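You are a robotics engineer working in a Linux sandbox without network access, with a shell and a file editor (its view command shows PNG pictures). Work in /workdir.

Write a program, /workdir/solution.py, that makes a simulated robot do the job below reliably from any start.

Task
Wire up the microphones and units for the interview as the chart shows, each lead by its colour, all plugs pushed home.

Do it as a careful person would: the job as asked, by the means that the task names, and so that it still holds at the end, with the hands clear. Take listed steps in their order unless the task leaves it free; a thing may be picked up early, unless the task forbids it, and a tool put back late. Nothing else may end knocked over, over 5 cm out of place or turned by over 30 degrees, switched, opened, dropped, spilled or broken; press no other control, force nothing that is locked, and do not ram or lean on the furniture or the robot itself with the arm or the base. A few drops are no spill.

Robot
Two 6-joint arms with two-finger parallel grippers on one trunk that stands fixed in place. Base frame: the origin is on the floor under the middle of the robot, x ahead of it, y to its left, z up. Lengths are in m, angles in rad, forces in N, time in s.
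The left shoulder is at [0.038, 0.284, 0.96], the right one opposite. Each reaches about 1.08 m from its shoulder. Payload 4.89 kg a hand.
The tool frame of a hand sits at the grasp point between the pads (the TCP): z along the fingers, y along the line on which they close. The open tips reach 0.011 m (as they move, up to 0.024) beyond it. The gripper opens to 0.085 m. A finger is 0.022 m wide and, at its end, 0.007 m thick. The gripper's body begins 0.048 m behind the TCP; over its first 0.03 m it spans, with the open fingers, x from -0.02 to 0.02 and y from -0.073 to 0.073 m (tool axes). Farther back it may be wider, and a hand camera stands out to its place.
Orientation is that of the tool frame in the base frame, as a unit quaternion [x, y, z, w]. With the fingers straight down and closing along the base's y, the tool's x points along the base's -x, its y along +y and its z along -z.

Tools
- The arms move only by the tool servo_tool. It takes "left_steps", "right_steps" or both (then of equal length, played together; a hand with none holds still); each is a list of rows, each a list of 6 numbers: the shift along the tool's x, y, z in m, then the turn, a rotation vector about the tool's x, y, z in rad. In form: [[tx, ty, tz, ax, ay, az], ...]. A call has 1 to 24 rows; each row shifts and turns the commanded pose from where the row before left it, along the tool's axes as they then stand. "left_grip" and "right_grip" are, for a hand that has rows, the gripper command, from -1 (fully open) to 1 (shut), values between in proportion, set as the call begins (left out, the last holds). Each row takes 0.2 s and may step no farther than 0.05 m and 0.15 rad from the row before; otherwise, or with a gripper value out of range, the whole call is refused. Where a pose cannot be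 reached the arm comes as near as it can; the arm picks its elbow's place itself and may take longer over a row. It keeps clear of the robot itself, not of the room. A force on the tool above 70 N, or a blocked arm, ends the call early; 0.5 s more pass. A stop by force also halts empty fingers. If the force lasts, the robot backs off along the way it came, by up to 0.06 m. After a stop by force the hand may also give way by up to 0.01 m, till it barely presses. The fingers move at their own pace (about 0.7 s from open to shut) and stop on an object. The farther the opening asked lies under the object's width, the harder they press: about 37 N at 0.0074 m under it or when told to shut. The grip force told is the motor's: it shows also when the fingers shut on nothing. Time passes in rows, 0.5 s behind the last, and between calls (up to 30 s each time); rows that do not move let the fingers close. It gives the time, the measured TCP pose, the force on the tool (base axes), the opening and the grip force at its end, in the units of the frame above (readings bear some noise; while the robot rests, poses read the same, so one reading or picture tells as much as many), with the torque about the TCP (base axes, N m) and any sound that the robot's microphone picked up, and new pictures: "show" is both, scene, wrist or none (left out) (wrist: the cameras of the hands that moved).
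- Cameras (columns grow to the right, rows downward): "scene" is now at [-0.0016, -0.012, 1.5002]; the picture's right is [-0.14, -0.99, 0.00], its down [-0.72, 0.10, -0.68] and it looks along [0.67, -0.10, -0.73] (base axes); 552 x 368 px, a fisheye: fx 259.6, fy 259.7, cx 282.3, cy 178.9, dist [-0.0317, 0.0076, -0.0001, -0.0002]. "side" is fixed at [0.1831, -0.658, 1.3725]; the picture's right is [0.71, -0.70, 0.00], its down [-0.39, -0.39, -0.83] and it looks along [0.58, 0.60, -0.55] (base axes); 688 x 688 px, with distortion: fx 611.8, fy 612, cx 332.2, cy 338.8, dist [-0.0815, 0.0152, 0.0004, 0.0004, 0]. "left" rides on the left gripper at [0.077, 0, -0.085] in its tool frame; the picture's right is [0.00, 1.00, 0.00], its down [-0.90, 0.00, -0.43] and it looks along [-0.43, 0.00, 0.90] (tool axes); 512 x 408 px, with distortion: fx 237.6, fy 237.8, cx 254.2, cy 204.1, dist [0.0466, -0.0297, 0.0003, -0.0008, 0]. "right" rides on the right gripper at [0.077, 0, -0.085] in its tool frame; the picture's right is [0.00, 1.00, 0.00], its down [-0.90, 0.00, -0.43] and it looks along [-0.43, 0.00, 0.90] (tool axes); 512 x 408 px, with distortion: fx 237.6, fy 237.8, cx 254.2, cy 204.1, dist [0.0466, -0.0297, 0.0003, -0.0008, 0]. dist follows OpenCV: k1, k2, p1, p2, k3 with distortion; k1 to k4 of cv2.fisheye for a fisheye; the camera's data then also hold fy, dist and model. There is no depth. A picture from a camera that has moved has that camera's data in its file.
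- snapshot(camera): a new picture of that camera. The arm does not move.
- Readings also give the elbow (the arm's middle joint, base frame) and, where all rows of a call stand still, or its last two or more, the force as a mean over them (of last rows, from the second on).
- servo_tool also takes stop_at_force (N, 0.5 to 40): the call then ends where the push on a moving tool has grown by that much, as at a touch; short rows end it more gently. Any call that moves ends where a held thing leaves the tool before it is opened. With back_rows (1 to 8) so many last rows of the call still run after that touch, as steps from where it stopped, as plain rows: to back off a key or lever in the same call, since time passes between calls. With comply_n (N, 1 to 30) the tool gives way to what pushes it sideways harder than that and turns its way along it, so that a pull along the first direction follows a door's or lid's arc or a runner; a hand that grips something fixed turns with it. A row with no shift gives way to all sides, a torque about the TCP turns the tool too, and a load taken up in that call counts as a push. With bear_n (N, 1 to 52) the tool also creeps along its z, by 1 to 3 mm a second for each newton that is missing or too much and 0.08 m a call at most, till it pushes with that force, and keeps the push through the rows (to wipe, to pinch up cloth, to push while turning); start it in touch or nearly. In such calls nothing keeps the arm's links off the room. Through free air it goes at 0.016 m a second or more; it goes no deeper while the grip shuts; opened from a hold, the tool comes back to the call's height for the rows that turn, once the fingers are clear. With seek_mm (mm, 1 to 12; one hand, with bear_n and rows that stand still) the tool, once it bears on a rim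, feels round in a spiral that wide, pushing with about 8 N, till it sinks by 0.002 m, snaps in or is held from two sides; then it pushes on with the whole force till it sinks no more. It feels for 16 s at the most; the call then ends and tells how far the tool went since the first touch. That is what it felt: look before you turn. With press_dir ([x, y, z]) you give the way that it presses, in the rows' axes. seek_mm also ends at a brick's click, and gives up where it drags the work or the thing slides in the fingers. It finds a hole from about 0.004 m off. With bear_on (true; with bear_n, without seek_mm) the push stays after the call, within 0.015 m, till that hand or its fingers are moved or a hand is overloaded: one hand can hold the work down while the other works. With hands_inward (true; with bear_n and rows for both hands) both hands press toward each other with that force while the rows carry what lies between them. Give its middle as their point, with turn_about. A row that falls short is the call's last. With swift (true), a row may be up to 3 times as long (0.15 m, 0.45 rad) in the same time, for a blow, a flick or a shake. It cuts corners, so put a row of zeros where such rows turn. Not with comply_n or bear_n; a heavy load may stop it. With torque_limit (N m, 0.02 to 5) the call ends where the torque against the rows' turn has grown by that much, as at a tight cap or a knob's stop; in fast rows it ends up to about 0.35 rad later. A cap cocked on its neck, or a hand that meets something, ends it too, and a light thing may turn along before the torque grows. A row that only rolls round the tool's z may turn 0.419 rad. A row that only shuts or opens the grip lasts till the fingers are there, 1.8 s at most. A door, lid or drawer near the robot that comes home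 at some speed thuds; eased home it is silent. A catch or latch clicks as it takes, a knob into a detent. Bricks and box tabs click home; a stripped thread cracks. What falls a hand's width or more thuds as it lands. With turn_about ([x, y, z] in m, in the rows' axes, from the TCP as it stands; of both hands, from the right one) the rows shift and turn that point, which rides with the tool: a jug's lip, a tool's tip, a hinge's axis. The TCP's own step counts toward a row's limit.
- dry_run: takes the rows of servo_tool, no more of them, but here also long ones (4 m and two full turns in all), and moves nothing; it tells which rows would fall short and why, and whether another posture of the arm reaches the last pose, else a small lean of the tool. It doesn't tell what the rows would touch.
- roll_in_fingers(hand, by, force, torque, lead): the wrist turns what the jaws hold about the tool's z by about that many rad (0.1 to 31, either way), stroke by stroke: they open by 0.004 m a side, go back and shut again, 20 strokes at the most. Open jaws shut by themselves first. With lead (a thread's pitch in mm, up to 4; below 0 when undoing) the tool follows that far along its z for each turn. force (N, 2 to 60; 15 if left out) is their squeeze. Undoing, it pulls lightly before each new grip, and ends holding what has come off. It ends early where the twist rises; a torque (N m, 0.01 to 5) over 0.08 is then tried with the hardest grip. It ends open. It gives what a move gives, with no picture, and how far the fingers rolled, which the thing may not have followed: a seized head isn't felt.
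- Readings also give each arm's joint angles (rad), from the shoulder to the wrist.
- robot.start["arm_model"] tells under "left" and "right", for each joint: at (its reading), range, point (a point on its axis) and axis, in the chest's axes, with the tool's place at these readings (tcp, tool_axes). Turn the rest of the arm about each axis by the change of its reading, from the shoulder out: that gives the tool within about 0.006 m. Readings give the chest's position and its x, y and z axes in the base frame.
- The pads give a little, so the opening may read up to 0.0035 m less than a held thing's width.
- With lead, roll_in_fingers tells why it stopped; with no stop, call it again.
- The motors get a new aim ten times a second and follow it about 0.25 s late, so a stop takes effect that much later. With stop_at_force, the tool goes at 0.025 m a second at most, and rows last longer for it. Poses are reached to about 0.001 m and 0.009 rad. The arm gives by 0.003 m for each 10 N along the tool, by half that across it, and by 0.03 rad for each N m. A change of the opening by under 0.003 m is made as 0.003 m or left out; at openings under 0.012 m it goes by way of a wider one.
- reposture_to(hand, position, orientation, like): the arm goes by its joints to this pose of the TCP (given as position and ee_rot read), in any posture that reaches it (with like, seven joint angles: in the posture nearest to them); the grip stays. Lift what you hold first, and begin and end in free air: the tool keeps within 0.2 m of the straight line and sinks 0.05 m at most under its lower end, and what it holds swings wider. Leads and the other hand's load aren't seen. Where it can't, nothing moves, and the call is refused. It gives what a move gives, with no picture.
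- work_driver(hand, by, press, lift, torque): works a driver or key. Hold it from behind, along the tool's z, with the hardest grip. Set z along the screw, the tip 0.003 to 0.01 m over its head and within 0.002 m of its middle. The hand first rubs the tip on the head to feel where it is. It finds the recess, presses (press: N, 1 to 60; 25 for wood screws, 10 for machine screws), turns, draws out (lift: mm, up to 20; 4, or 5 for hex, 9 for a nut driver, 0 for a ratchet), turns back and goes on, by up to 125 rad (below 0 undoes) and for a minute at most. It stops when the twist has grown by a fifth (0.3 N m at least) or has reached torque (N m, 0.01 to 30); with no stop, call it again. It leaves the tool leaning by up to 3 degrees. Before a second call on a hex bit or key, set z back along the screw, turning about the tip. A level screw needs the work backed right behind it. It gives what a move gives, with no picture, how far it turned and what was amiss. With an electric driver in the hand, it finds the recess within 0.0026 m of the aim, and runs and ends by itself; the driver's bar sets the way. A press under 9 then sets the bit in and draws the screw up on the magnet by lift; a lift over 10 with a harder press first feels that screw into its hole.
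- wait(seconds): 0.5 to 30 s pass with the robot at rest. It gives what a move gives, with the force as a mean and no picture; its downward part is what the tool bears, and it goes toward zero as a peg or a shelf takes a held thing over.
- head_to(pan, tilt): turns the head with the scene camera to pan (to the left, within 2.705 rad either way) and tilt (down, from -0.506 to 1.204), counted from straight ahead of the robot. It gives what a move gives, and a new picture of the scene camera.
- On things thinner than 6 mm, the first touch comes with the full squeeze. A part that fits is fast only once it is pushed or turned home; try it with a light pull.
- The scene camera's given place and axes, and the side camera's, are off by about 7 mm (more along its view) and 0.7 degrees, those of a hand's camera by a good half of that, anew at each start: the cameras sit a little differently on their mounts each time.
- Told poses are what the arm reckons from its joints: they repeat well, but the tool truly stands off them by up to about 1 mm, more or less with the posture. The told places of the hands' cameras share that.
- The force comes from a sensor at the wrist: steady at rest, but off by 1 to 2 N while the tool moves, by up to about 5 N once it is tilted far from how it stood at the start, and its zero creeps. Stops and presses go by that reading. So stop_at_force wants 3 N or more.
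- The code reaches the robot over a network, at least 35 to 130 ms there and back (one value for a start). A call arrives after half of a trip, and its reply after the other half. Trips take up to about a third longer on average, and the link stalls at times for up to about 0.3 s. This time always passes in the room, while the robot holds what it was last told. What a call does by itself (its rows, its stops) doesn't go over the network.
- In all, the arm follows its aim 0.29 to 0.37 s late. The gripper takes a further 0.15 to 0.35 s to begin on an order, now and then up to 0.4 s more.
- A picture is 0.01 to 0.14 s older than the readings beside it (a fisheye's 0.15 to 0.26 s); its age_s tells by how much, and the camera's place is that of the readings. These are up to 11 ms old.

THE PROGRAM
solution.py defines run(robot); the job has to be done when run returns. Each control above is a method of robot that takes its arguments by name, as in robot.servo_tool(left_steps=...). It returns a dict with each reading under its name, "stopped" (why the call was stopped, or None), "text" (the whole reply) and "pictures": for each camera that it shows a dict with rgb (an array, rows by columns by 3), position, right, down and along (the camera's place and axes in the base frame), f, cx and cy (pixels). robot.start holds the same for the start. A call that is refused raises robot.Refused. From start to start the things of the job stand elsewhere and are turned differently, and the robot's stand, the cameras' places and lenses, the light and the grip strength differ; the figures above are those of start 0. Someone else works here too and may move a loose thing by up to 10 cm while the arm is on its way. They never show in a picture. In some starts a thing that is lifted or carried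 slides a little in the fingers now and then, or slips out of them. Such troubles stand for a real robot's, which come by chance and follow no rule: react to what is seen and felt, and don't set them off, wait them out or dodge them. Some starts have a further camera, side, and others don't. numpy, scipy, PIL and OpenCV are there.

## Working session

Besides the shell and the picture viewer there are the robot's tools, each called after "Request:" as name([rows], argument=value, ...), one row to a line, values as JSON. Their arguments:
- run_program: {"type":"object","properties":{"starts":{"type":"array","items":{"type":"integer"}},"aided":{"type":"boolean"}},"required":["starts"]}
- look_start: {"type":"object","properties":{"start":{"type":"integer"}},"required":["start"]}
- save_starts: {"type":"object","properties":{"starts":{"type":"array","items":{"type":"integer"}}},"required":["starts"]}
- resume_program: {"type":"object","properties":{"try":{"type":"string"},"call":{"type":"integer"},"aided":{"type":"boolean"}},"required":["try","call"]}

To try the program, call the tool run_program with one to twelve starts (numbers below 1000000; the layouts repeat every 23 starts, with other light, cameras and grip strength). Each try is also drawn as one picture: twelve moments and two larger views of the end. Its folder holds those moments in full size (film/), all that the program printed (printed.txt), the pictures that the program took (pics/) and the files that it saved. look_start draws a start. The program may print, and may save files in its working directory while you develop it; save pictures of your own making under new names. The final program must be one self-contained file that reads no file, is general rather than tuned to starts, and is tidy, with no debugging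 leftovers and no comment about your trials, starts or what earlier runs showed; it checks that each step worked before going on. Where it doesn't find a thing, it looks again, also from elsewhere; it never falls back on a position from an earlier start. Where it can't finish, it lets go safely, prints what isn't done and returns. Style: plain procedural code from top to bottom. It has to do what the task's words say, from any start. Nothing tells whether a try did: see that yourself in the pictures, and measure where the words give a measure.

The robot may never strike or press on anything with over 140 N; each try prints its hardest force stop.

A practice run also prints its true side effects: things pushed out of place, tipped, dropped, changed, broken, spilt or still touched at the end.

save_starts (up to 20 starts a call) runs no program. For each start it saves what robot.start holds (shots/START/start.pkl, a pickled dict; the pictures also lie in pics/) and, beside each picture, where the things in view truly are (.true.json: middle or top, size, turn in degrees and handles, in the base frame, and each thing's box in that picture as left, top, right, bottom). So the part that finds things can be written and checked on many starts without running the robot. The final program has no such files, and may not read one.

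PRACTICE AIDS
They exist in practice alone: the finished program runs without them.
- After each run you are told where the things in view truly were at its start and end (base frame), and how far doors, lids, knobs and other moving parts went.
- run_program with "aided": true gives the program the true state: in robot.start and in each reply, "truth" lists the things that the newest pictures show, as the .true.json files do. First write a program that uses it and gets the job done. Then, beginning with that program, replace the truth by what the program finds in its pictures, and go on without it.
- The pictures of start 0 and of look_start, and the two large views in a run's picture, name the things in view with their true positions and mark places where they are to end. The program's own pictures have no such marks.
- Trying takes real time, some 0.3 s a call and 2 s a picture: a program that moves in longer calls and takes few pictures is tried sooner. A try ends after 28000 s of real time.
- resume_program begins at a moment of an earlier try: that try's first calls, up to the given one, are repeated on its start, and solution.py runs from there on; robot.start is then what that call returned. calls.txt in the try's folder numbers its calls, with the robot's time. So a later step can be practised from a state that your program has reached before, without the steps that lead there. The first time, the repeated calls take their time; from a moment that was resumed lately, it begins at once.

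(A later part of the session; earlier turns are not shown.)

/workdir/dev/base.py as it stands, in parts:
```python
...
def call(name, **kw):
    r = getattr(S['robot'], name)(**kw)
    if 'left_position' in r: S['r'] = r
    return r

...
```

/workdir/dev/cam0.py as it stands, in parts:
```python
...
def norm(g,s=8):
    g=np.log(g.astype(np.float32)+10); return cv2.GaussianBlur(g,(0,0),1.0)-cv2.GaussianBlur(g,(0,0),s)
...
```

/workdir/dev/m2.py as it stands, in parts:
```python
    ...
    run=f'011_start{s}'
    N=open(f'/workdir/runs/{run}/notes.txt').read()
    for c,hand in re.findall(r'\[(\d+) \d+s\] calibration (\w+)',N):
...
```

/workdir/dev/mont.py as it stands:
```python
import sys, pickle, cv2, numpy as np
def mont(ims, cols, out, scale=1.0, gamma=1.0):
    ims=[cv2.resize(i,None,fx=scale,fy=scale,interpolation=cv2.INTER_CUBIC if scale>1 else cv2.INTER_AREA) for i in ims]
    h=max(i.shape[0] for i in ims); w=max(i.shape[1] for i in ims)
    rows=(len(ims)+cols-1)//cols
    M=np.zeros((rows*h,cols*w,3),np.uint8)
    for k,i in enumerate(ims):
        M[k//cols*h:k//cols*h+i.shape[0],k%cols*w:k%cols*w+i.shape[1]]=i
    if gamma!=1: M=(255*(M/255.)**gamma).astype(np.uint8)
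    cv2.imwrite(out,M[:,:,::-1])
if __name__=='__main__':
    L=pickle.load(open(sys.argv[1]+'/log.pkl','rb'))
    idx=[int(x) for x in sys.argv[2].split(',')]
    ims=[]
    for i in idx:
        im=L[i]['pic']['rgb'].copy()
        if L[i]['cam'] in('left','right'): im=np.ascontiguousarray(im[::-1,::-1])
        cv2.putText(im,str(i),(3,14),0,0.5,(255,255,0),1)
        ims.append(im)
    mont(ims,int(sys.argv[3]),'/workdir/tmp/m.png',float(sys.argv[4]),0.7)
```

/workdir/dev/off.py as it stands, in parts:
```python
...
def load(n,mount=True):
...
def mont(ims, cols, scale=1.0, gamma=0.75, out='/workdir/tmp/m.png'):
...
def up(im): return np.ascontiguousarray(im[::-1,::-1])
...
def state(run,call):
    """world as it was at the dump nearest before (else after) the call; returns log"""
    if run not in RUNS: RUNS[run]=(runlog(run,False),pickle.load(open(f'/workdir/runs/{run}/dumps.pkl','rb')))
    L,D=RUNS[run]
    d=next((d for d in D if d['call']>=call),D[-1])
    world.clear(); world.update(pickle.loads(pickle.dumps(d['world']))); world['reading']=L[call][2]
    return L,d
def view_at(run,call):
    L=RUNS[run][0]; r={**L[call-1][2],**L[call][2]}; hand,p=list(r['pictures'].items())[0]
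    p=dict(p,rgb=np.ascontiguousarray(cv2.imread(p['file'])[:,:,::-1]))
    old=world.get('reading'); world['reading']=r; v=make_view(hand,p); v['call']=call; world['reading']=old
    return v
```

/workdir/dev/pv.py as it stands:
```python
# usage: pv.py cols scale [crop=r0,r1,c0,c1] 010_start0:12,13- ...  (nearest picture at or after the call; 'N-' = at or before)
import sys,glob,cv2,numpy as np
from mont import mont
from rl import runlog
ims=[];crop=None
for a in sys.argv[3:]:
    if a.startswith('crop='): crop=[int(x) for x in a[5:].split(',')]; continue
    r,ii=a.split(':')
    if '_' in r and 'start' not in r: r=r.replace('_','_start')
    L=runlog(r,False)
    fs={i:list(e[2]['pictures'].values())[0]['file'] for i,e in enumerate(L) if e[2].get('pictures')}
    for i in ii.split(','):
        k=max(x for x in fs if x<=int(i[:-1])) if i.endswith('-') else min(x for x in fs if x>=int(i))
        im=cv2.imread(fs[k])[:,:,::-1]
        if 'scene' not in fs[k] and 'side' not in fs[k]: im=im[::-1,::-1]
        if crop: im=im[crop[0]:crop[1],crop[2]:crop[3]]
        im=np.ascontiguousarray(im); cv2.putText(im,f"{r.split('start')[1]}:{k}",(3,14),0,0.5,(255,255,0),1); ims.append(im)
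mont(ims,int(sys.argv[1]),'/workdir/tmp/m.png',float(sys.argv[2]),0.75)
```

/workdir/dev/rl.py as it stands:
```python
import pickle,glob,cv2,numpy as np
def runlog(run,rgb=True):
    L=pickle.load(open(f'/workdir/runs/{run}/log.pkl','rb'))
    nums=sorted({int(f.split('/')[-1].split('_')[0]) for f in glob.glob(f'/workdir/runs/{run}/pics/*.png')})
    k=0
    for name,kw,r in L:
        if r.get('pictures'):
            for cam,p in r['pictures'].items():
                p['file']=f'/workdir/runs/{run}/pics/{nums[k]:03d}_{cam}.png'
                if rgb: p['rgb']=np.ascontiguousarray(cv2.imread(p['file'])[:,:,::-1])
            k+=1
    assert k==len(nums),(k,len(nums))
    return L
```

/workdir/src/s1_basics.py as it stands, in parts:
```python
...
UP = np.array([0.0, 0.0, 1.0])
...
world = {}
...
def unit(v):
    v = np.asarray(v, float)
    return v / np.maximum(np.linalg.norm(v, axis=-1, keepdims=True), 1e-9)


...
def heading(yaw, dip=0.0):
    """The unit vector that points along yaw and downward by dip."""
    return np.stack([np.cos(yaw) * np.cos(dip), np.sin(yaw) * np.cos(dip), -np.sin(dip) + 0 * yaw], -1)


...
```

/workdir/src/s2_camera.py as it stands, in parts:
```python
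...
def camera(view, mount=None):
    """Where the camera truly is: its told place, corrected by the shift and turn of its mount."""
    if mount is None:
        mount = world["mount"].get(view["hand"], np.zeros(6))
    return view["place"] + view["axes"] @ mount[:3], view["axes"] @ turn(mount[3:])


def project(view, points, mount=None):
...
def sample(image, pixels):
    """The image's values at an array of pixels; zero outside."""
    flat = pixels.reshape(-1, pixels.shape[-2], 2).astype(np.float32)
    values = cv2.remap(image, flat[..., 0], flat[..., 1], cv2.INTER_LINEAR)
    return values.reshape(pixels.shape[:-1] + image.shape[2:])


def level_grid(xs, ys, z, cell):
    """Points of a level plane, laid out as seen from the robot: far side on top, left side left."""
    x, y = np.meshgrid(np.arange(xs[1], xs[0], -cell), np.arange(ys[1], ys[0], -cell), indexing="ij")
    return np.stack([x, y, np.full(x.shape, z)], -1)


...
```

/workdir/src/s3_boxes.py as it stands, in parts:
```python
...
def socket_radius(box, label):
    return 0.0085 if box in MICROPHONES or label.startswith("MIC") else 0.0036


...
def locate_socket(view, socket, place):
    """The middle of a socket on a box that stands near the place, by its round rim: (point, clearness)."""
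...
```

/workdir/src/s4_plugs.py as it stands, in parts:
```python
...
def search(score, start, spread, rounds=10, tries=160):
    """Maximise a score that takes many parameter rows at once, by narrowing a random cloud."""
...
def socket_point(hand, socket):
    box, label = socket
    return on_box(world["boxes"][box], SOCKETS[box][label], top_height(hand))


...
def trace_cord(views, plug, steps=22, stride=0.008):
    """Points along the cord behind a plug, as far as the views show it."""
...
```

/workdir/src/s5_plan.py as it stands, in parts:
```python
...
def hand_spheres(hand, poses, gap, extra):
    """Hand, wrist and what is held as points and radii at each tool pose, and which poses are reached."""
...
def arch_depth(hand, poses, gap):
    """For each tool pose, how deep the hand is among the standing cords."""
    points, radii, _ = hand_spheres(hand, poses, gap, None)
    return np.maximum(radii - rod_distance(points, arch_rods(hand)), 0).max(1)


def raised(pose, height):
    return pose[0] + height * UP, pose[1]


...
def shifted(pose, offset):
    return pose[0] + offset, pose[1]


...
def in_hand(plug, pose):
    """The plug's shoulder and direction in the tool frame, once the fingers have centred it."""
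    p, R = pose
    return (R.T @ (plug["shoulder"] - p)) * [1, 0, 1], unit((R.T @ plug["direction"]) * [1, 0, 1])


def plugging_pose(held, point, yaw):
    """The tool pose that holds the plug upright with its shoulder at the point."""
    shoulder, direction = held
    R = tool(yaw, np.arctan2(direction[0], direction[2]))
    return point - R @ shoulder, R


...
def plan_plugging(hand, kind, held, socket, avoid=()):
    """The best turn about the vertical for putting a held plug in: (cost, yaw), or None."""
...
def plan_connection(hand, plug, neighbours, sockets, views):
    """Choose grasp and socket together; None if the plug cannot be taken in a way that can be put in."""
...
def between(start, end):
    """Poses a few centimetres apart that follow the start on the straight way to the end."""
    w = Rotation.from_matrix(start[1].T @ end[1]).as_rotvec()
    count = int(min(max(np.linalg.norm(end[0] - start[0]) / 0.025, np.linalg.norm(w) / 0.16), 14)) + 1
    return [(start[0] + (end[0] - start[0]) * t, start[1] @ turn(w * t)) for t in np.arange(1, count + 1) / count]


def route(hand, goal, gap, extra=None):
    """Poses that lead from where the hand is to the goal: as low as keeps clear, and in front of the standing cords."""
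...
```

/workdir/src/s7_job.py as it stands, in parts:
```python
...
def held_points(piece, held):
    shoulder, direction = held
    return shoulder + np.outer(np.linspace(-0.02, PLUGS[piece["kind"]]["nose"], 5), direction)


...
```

```bash
cd /workdir; python3 dev/ns.py 013 89 from=blue | sed 's/<[0-9]* stands in[^>]*>//g' | cut -c1-210 | grep -v PINCH; python3 - <<'E'
import pickle,numpy as np
from scipy.spatial.transform import Rotation as Ro
L=pickle.load(open('/workdir/runs/013_start89/log.pkl','rb'))
for i in range(386,404):
    n,kw,r=L[i]; R=Ro.from_quat(r['right_ee_rot']).as_matrix()
    print(i,len(kw.get('right_steps',[])),kw.get('show'),r['right_position'],R[:,2].round(2),r['right_force'],r['right_finger_gap'],r.get('heard'))
E
python3 dev/pv.py 4 0.8 013_89:387,013_89:389,013_89:391,013_89:393,013_89:402,013_89:403,013_89:425,013_89:426
```

```text
===== 89
191 blue: seen 1.06,1.02 close 0.722 -0.236 0.748 y108 d-0 f 1.10 | amp IN L45 R0 6.1 23.8 0.05 0.4 |t-1.1 g14.0 ih [-0.7 -1.5 -0.2 0.1] 0.79 yaw0 c0.85 try5.8 . . SNAP15 
214 blue: seen 1.03 close 0.672 -0.297 0.747 y155 d7 A 1.05 | mixer PHONES L45 R0 8.0 23.8 0.00 0.35 |t-0.9 g14.0 ih [0.5 0.1 -0.5 -0.1] 0.84 yaw0 c0.93 try6.0 . . . SNAP18 
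270 purple: seen 1.10,1.10 close 0.692 -0.072 0.748 y97 d-0 f 1.11 | mixer RETURN L45 R0 6.1 23.8 0.06 0.41 |t-0.9 g14.0 ih [0.1 -0.8 -0.4 0.2] 0.82 yaw0 c0.92 try5.6 . . . SNAP18 
294 purple: seen 1.05 close 0.737 -0.193 0.748 y110 d7 A 1.10 | link RETURN L31 R-13 5.6 23.8 0.69 1.61 |t-1.3 g14.0 ih [1. -0.7 0.9 0.3] 0.87 yaw0 c0.91 try6.4 . . SNAP15 
317 orange: seen 1.09,1.08 close 0.659 -0.298 0.748 y89 d-0 f 1.08 | link IN L45 R7 3.8 19.8 1.38 1.73 |t-1.1 g14.0 ih [-0.1 -0.6 0.8 -0.6] 0.73 yaw0 c0.93 try5.5 . . SNAP15 
340 orange: seen 0.96 close 0.7 -0.406 0.748 y139 d-0 f 1.09 | recorder OUT L45 R0 6.1 23.8 0.00 0.35 |t-1.1 g14.0 ih [0.7 -1.6 -0.1 -0.1] 0.85 yaw0 c0.81 try5.7 . . . SNAP18 
364 white: seen 1.08,1.06 close 0.756 -0.291 0.748 y96 d-0 f 1.02 | recorder IN L45 R0 6.1 23.8 0.24 0.59 |t-1.1 g13.6 ih [0.1 -0.1 -0.8 -0.3] 0.88 yaw0 c0.92 try5.5 . . . . SNAP21 
389 white: seen 0.96 close 0.72 -0.304 0.748 y130 d-0 f 0.98 | mixer MAIN L45 R0 6.1 23.8 0.00 0.35 |t-1.0 g13.6 <401 HEARD pop> ih [0.6 -0.5 -0.5 -0.1] 1.0 yaw0 c0.88 try6.2 . . . . . ih [-2.7 0.4 5.7 -0. ] 0.
429 blue: seen 1.04 close 0.674 -0.095 0.748 y147 d-0 f 1.07 | amp IN L38 R0 6.2 23.8 0.00 0.66 |t-1.0 g14.0 ih [1. -0.8 1.1 -0.3] 0.79 yaw0 c0.29 ih [-0.2 -0. -0.9 0.4] 0.87 yaw-30 c0.84 try5.8 . . SNAP15     
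386 4 None [0.8621, -0.3865, 0.8176] [ 0.71  0.   -0.71] [-3.2, -0.7, 1.6] 0.0136 None
387 1 None [0.863, -0.3872, 0.8175] [ 0.7   0.01 -0.71] [-0.5, -1.5, 0.6] 0.0224 None
388 3 None [0.8348, -0.3867, 0.8461] [ 0.7   0.01 -0.71] [0.1, -1.3, -0.1] 0.0224 None
389 5 wrist [0.7721, -0.3879, 0.9107] [ 0.7   0.01 -0.71] [-0.4, -1.4, 0.5] 0.0224 None
390 7 wrist [0.711, -0.3546, 0.9319] [ 0.16  0.   -0.99] [0.5, -1.0, -0.5] 0.0852 None
391 4 wrist [0.7401, -0.2746, 0.9434] [ 0.  0. -1.] [0.6, -1.1, -0.9] 0.0852 None
392 8 wrist [0.7138, -0.3369, 0.8293] [ 0.19  0.16 -0.97] [0.4, -0.6, -0.4] 0.0852 None
393 14 wrist [0.7499, -0.3383, 0.8291] [-0.22  0.26 -0.94] [0.4, -0.9, -1.3] 0.0852 None
394 4 None [0.7431, -0.3305, 0.815] [-0.46  0.54 -0.71] [1.3, -1.0, -1.4] 0.0236 None
395 5 None [0.743, -0.3303, 0.78] [-0.46  0.54 -0.71] [1.4, -1.4, -1.3] 0.0236 None
396 5 None [0.7429, -0.3303, 0.7647] [-0.46  0.54 -0.71] [-0.1, -0.6, 7.6] 0.0236 None
397 2 None [0.7428, -0.3303, 0.7647] [-0.46  0.54 -0.71] [-0.2, -0.6, 2.4] 0.0236 None
398 1 None [0.743, -0.331, 0.765] [-0.46  0.54 -0.71] [-0.5, -2.9, 2.1] 0.0136 None
399 2 None [0.7432, -0.3308, 0.765] [-0.46  0.54 -0.71] [0.2, -2.7, 1.2] 0.0136 None
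400 3 None [0.7427, -0.3301, 0.7946] [-0.46  0.54 -0.71] [0.8, -1.3, -2.3] 0.0136 None
401 14 None [0.801, -0.1549, 0.8955] [ 0.72  0.   -0.7 ] [-0.8, -2.1, -0.4] 0.0136 pop
402 4 wrist [0.8709, -0.1548, 0.8954] [ 0.71  0.   -0.7 ] [-0.9, -1.6, 0.0] 0.0136 None
403 3 wrist [0.8707, -0.1549, 0.8695] [ 0.71  0.   -0.7 ] [-0.6, -1.9, 0.6] 0.0136 NoneTraceback (most recent call last):
  File "/workdir/dev/pv.py", line 8, in <module>
    r,ii=a.split(':')
    ^^^^
ValueError: too many values to unpack (expected 2)
```

View /workdir/tmp/m.png

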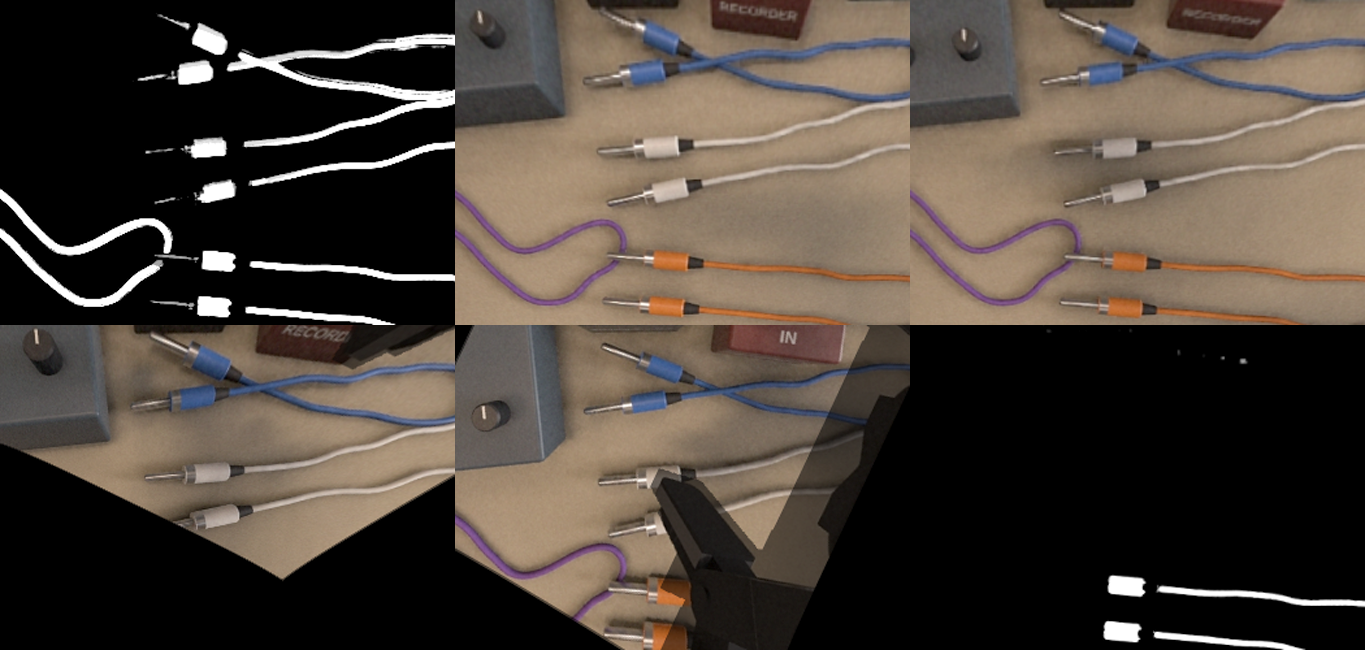

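```bash
cd /workdir; python3 dev/pv.py 4 0.8 013_89:238,389,390,391,392,393,402,425; ls runs/013_start89/film
```

```text
00_0s.png
01_41s.png
02_79s.png
03_119s.png
04_167s.png
05_235s.png
06_295s.png
07_404s.png
08_560s.png
09_694s.png
10_811s.png
11_930s.png
```

View /workdir/tmp/m.png

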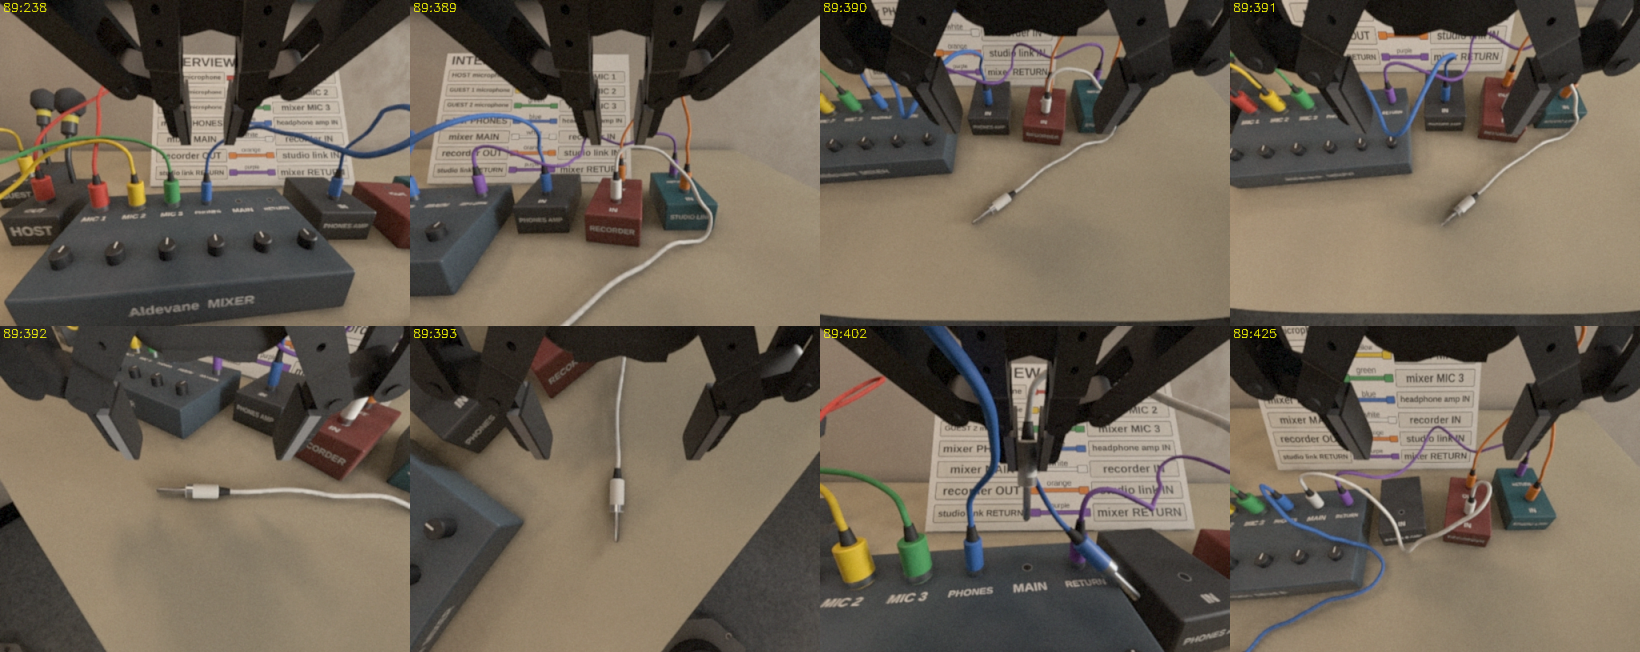

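```bash
cd /workdir; sed -n '/--- red/,/--- yellow/p' runs/013_start65/notes.txt | grep -E "socket|in hand|try" | head -14 | cut -c1-150; grep -h "\] socket" runs/01[23]_start*/notes.txt | python3 -c "
import sys,re
for l in sys.stdin:
    c=float(l.split()[-1]); m=re.search(r'\[ *(-?[\d.]+) +(-?[\d.]+) +(-?[\d.]+) *\]',l.split('yaw')[1])
    if c<0.72 or not m or max(abs(float(m.group(1))),abs(float(m.group(2))))>3: print(l.strip())
"; python3 dev/k2.py 013_52:288 013_55:277 013_64:290 013_64:306 013_58:209 013_58:225 013_89:258 2>&1 | grep "^013" | cut -c1-200; cp tmp/m.png tmp/m1.png; python3 dev/pv.py 4 0.8 013_65:31,32,33,34 013_58:50,51,52,53
```

```text
[32 84s] in hand [ 0.9  1.1 -1.8 -0.3] 0.98
[32 84s] socket ('host', 'OUT') yaw 0 [-0.6 -1.8  0. ] 0.58
[34 87s] try 0 0 depth -0.1 [ 4.8  3.4 15.5]
[37 91s] try -1 0 depth 0.1 [ 4.1  3.7 16.1]
[40 95s] try 1 0 depth 0.3 [ 4.8  3.5 15.4]
[43 98s] try 0 1 depth 0.0 [ 2.   4.9 15.4]
[46 102s] try 0 -1 depth -0.2 [ 4.   3.2 15.8]
[49 106s] try -2 0 depth 0.4 [ 3.4  3.9 15.8]
[52 109s] try 2 0 depth 0.3 [ 2.8  4.7 15. ]
[76 161s] in hand [ 1.   0.9  2.4 -0.5] 0.75
[76 161s] socket ('host', 'OUT') yaw 0 [-0.1  0.3  0. ] 0.88
[78 164s] try 0 0 depth 6.6 [0.2 3.3 5.1]
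[98 200s] in hand [0.  0.8 3.  0.6] 0.97
[98 200s] socket ('mixer', 'MIC 1') yaw 0 [-1.   0.4  0. ] 0.93
[54 127s] socket ('mixer', 'MIC 1') yaw 0 [ 1.3 -0.7  0. ] 0.62
[170 346s] socket ('amp', 'IN') yaw 0 [0.3 0.5 0. ] 0.71
[32 86s] socket ('host', 'OUT') yaw 0 [ 0.8 -1.9  0. ] 0.61
[32 86s] socket ('host', 'OUT') yaw 0 [ 1.5 -1.8  0. ] 0.59
[32 89s] socket ('host', 'OUT') yaw 0 [ 0.6 -0.4  0. ] 0.48
[32 88s] socket ('host', 'OUT') yaw 0 [ 1.1 -1.5  0. ] 0.42
[36 95s] socket ('host', 'OUT') yaw -30 [ 1.2 -1.7  0. ] 0.57
[41 88s] socket ('host', 'OUT') yaw 0 [ 0.1 -2.2  0. ] 0.68
[186 380s] socket ('amp', 'IN') yaw 0 [-0.1  0.6  0. ] 0.68
[32 85s] socket ('host', 'OUT') yaw 0 [-1.3 -1.6  0. ] 0.68
[168 338s] socket ('amp', 'IN') yaw 0 [0.5 0.5 0. ] 0.7
[32 88s] socket ('host', 'OUT') yaw 0 [ 0.9 -1.   0. ] 0.59
[237 512s] socket ('mixer', 'RETURN') yaw 0 [ 1.  -1.4  0. ] 0.44
[32 89s] socket ('host', 'OUT') yaw 0 [-0.6 -0.4  0. ] 0.59
[32 84s] socket ('host', 'OUT') yaw 0 [-0.6 -1.8  0. ] 0.58
[191 386s] socket ('mixer', 'PHONES') yaw 0 [ 1.4 -3.9  0. ] 0.94
[215 432s] socket ('mixer', 'RETURN') yaw 0 [ 0.1 -3.7  0. ] 0.9
[336 652s] socket ('mixer', 'MAIN') yaw 0 [ 0.6 -3.9  0. ] 0.91
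[443 900s] socket ('amp', 'IN') yaw 0 [2.6 3.8 0. ] 0.29
013_52:288 jack [ 0.69  -0.347  0.748] yaw 125 dip 10 AIR 1.10 | (('recorder', 'OUT'), 'lean 45 roll 0 depth 9.0 gap 23.8 CROWDED cost 4.00', np.float64(4.35)) 1.8s
013_55:277 jack [ 0.698 -0.3    0.752] yaw 133 dip 2 AIR 1.10 | (('recorder', 'OUT'), 'lean 45 roll 0 depth 9.0 gap 23.8 CROWDED cost 4.00', np.float64(4.35)) 1.7s
013_64:290 jack [ 0.702 -0.375  0.748] yaw 129 dip 9 AIR 1.10 | (('recorder', 'OUT'), 'lean 45 roll 0 depth 9.0 gap 23.8 CROWDED cost 4.00', np.float64(4.35)) 1.7s
013_64:306 jack [ 0.694 -0.323  0.748] yaw 122 dip -0 flat 1.09 | (('recorder', 'OUT'), 'lean 45 roll 0 depth 6.1 gap 23.8 CROWDED cost 4.37', np.float64(4.72)) 1.1s
013_58:209 jack [ 0.781 -0.205  0.747] yaw 82 dip -0 flat 0.77 | (('mixer', 'PHONES'), 'lean 45 roll 0 depth 6.1 gap 23.8 CROWDED cost 5.06', np.float64(5.43)) 1.0s
013_58:225 jack [ 0.728 -0.145  0.747] yaw 123 dip -0 flat 1.03 | (('mixer', 'PHONES'), 'lean 45 roll 0 depth 6.1 gap 23.8 CROWDED cost 5.17', np.float64(5.54)) 1.0s
013_89:258 jack [ 0.666 -0.063  0.748] yaw 112 dip -0 flat 1.00 | (('mixer', 'RETURN'), 'lean 45 roll 0 depth 6.1 gap 23.8 CROWDED cost 5.17', np.float64(5.52)) 1.5s
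```

View /workdir/tmp/m1.png

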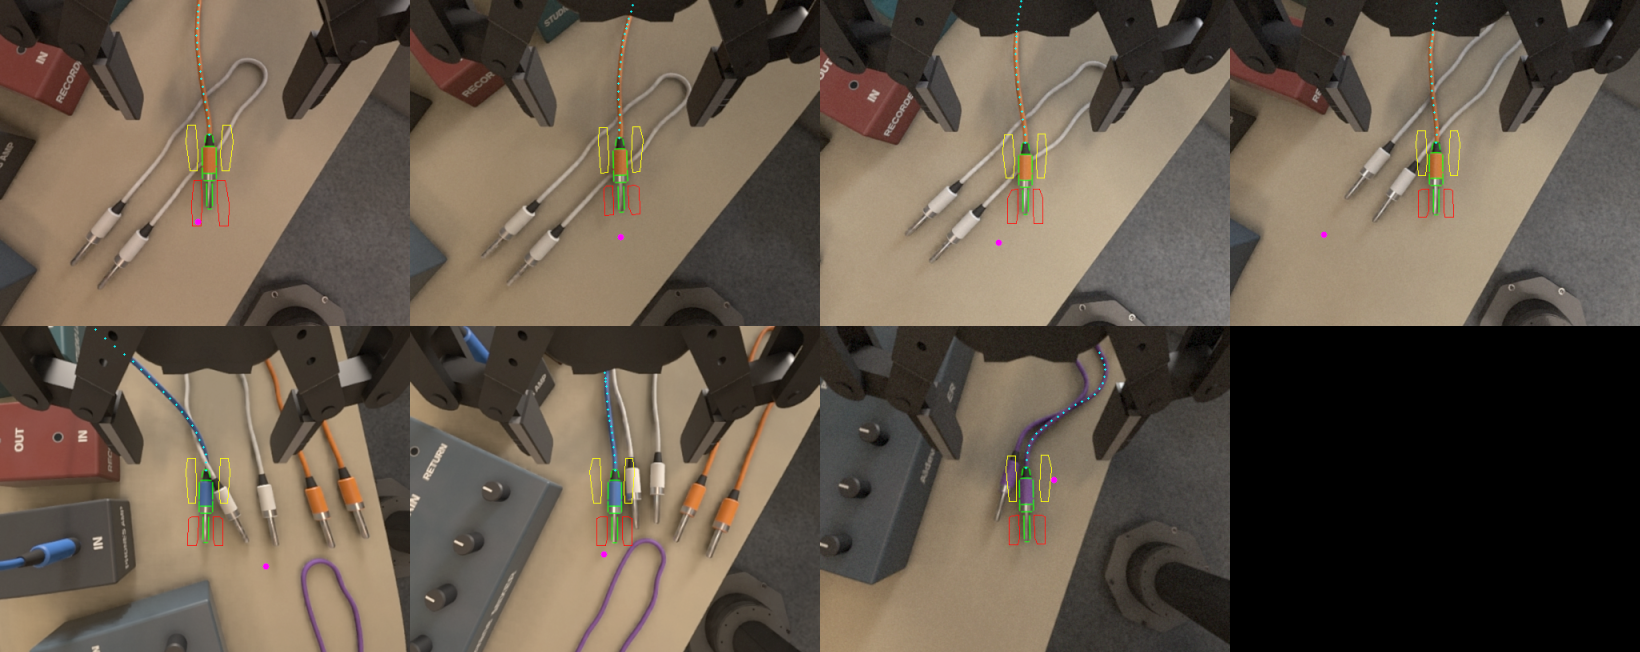

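```bash
cd /workdir; cat > dev/k5.py <<'E'
# socket views of line_up: RUN_START:call(second picture)
from off import *
ims=[]
for a in sys.argv[1:]:
    r,c=a.split(':'); run=r.replace('_','_start'); c=int(c); L,d=state(run,c-14)
    line=[l for l in open(f'/workdir/runs/{run}/notes.txt') if l.startswith(f'[{c} ') and '] socket' in l][0]
    socket=eval(line[line.index('('):line.index(')')+1]); hand=d['hand']; point=socket_point(hand,socket)
    for k in (c-1,c):
        v=view_at(run,k); f,cl=locate_socket(v,socket,world['boxes'][socket[0]])
        print(a,k,socket,None if f is None else np.round((f-point)*1000,1),round(cl,2),'elev %.0f'%np.degrees(np.arcsin(unit(camera(v)[0]-point)[2])))
        g=level_grid((point[0]-0.02,point[0]+0.02),(point[1]-0.02,point[1]+0.02),point[2],0.0002)
        im=sample(v['rgb'],project(v,g)).copy(); im=(255*np.clip(im/160,0,1)).astype(np.uint8)
        if f is not None: cv2.circle(im,(int(100-(f-point)[1]/0.0002),int(100-(f-point)[0]/0.0002)),int(socket_radius(*socket)/0.0002),(0,255,0),1)
        q=project(v,point).astype(int); crop=up(cv2.getRectSubPix(v['rgb'],(200,200),(float(q[0]),float(q[1])+40)))
        ims+= [crop,im]
mont(ims,8,1.0)
E
python3 dev/k5.py 013_65:32 013_65:76 012_56:32 012_60:41 012_50:32 012_53:32
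```

```text
013_65:32 31 ('host', 'OUT') [-0.6 -1.8  0. ] 0.58 elev 28
013_65:32 32 ('host', 'OUT') [-0.7 -1.6  0. ] 0.35 elev 19
013_65:76 75 ('host', 'OUT') [-0.1  0.3  0. ] 0.88 elev 38
013_65:76 76 ('host', 'OUT') [-0.7  0.1  0. ] 0.61 elev 31
012_56:32 31 ('host', 'OUT') [ 1.1 -1.5  0. ] 0.42 elev 22
012_56:32 32 ('host', 'OUT') [0.6 4.6 0. ] 0.11 elev 12
012_60:41 40 ('host', 'OUT') [ 0.1 -2.2  0. ] 0.68 elev 29
012_60:41 41 ('host', 'OUT') [ 0.4 -2.1  0. ] 0.45 elev 20
012_50:32 31 ('host', 'OUT') [-0.4 -0.6  0. ] 0.76 elev 28
012_50:32 32 ('host', 'OUT') [-0.1 -0.6  0. ] 0.48 elev 19
012_53:32 31 ('host', 'OUT') [ 0.6 -0.4  0. ] 0.48 elev 27
012_53:32 32 ('host', 'OUT') [ 1.2 -0.4  0. ] 0.23 elev 18
```

View /workdir/tmp/m.png

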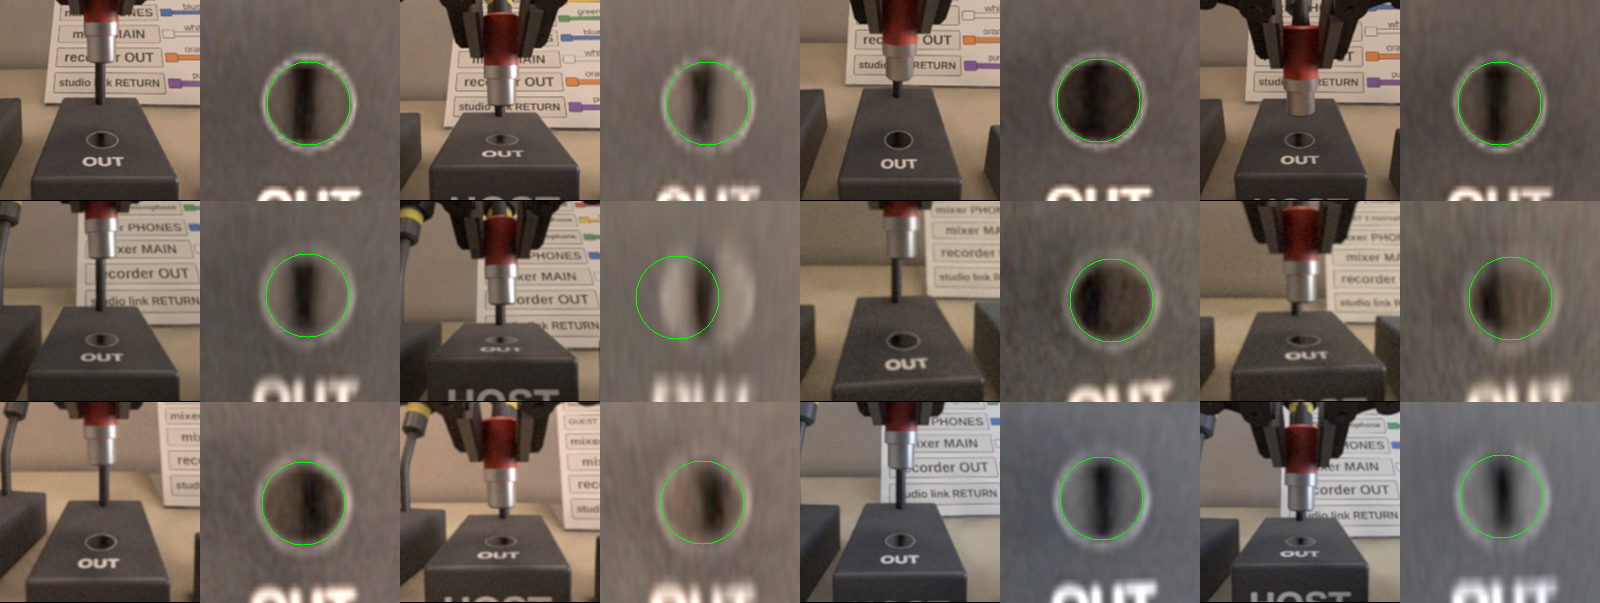

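```bash
cd /workdir; cat > dev/k6.py <<'E'
# where does the blue loop hang, and how near does the white carry come to it
from off import *
def tri(run,calls,colour,socket):
    V=[view_at(run,c) for c in calls]
    pl={'colour':colour,'kind':'jack','shoulder':socket_point('right',socket),'direction':-UP}
    return trace_cord(V,pl,steps=40),V
ims=[]
for run,call in (('013_start89',393),('013_start54',343),('013_start58',None),('013_start59',None)):
    L,d=state(run,call or 10**6); V=d['views']; 
    cords=[tri(run,V[:2],'blue',s)[0] for s in (('amp','IN'),('mixer','PHONES'))]
    pts=np.concatenate(cords); print(run,[len(c) for c in cords],'front',pts[pts[:,0].argmin()])
    v=view_at(run,V[1]); im=v['rgb'].copy()
    for q in project(v,pts): cv2.circle(im,tuple(np.round(q).astype(int)),1,(0,255,255),-1)
    ims.append(up(im))
    p=d['plug']; hand='right'; plan=plan_connection(hand,p,d['neighbours'],d['empty'],[view_at(run,k) for k in V])
    held=in_hand(p,plan['grasp']['pose']); yaw=plan_plugging(hand,'jack',held,plan['socket'])[1]
    hover=plugging_pose(held,socket_point(hand,plan['socket'])+(0.048+0.0288)*UP,yaw)
    for lead in (0.07,0.16):
        world['aim'][hand]=start=raised(plan['grasp']['pose'],0.03); before=shifted(hover,-lead*heading(yaw))
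        r=route(hand,before,0.014,held_points(p,held)); stops=[start]+r
        poses=[q for a,b in zip(stops,stops[1:]) for q in between(a,b)]
        P,rad,_=hand_spheres(hand,poses,0.014,held_points(p,held))
        dist=(np.linalg.norm(P[:,:,None]-pts,axis=-1).min(-1)-rad).min(1)
        print('  ',plan['socket'],lead,'arch %.3f'%arch_depth(hand,[before],0.014)[0],[np.round(q[0],3).tolist() for q in r],(dist*1000).round().astype(int))
mont(ims,4,0.8)
E
python3 dev/k6.py
```

```text
013_start89 [40, 2] front [ 0.673 -0.269  1.021]
   ('mixer', 'MAIN') 0.07 arch 0.000 [[0.772, -0.156, 0.896], [0.801, -0.156, 0.896]] [ 25  17  -1 -24 -31 -20  -3  14  30  39  44  30  18]
   ('mixer', 'MAIN') 0.16 arch 0.000 [[0.711, -0.156, 0.896]] [ 28  21   4 -15 -34 -30  -8  17  38  47  58]
013_start54 [41, 2] front [ 0.852 -0.249  0.865]
   ('mixer', 'MAIN') 0.07 arch 0.000 [[0.794, -0.11, 0.895], [0.821, -0.11, 0.895]] [ 35  47  42  50  67  83  92  97 102 108 110 104  92  80]
   ('mixer', 'MAIN') 0.16 arch 0.000 [[0.731, -0.11, 0.895]] [ 41  56  57  68  87 107 125 131 135 140 148 158]Traceback (most recent call last):
  File "/workdir/dev/k6.py", line 9, in <module>
    L,d=state(run,call or 10**6); V=d['views'];
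        ~~~~~^^^^^^^^^^^^^^^^^^^
  File "/workdir/dev/off.py", line 46, in state
    world.clear(); world.update(pickle.loads(pickle.dumps(d['world']))); world['reading']=L[call][2]
                                                                                          ~^^^^^^
IndexError: list index out of range
```

View /workdir/tmp/m.png

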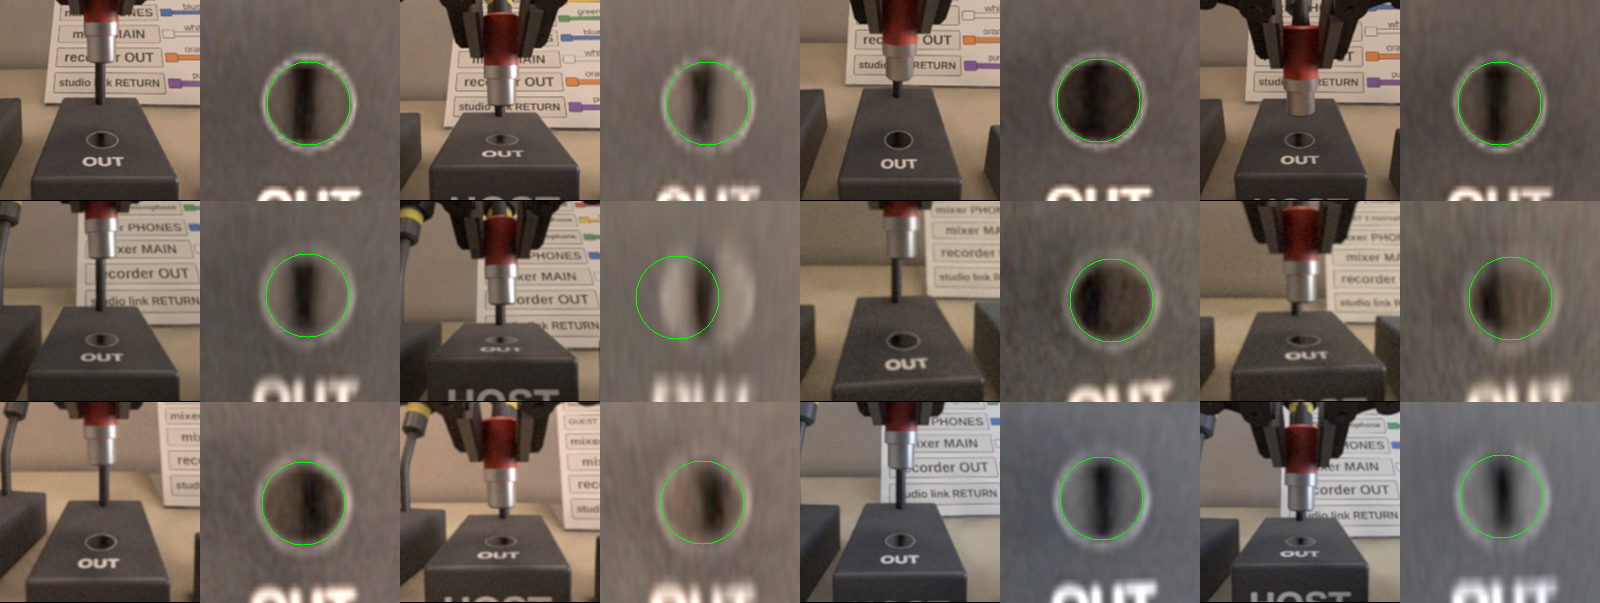

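```bash
cd /workdir && ls && wc -l src/*
```

```text
dev
old
pics
runs
shots
solution.py
src
start0
tmp
  213 src/s1_basics.py
  105 src/s2_camera.py
  176 src/s3_boxes.py
  318 src/s4_plugs.py
  349 src/s5_plan.py
  172 src/s6_look.py
  327 src/s7_job.py
 1660 total
```

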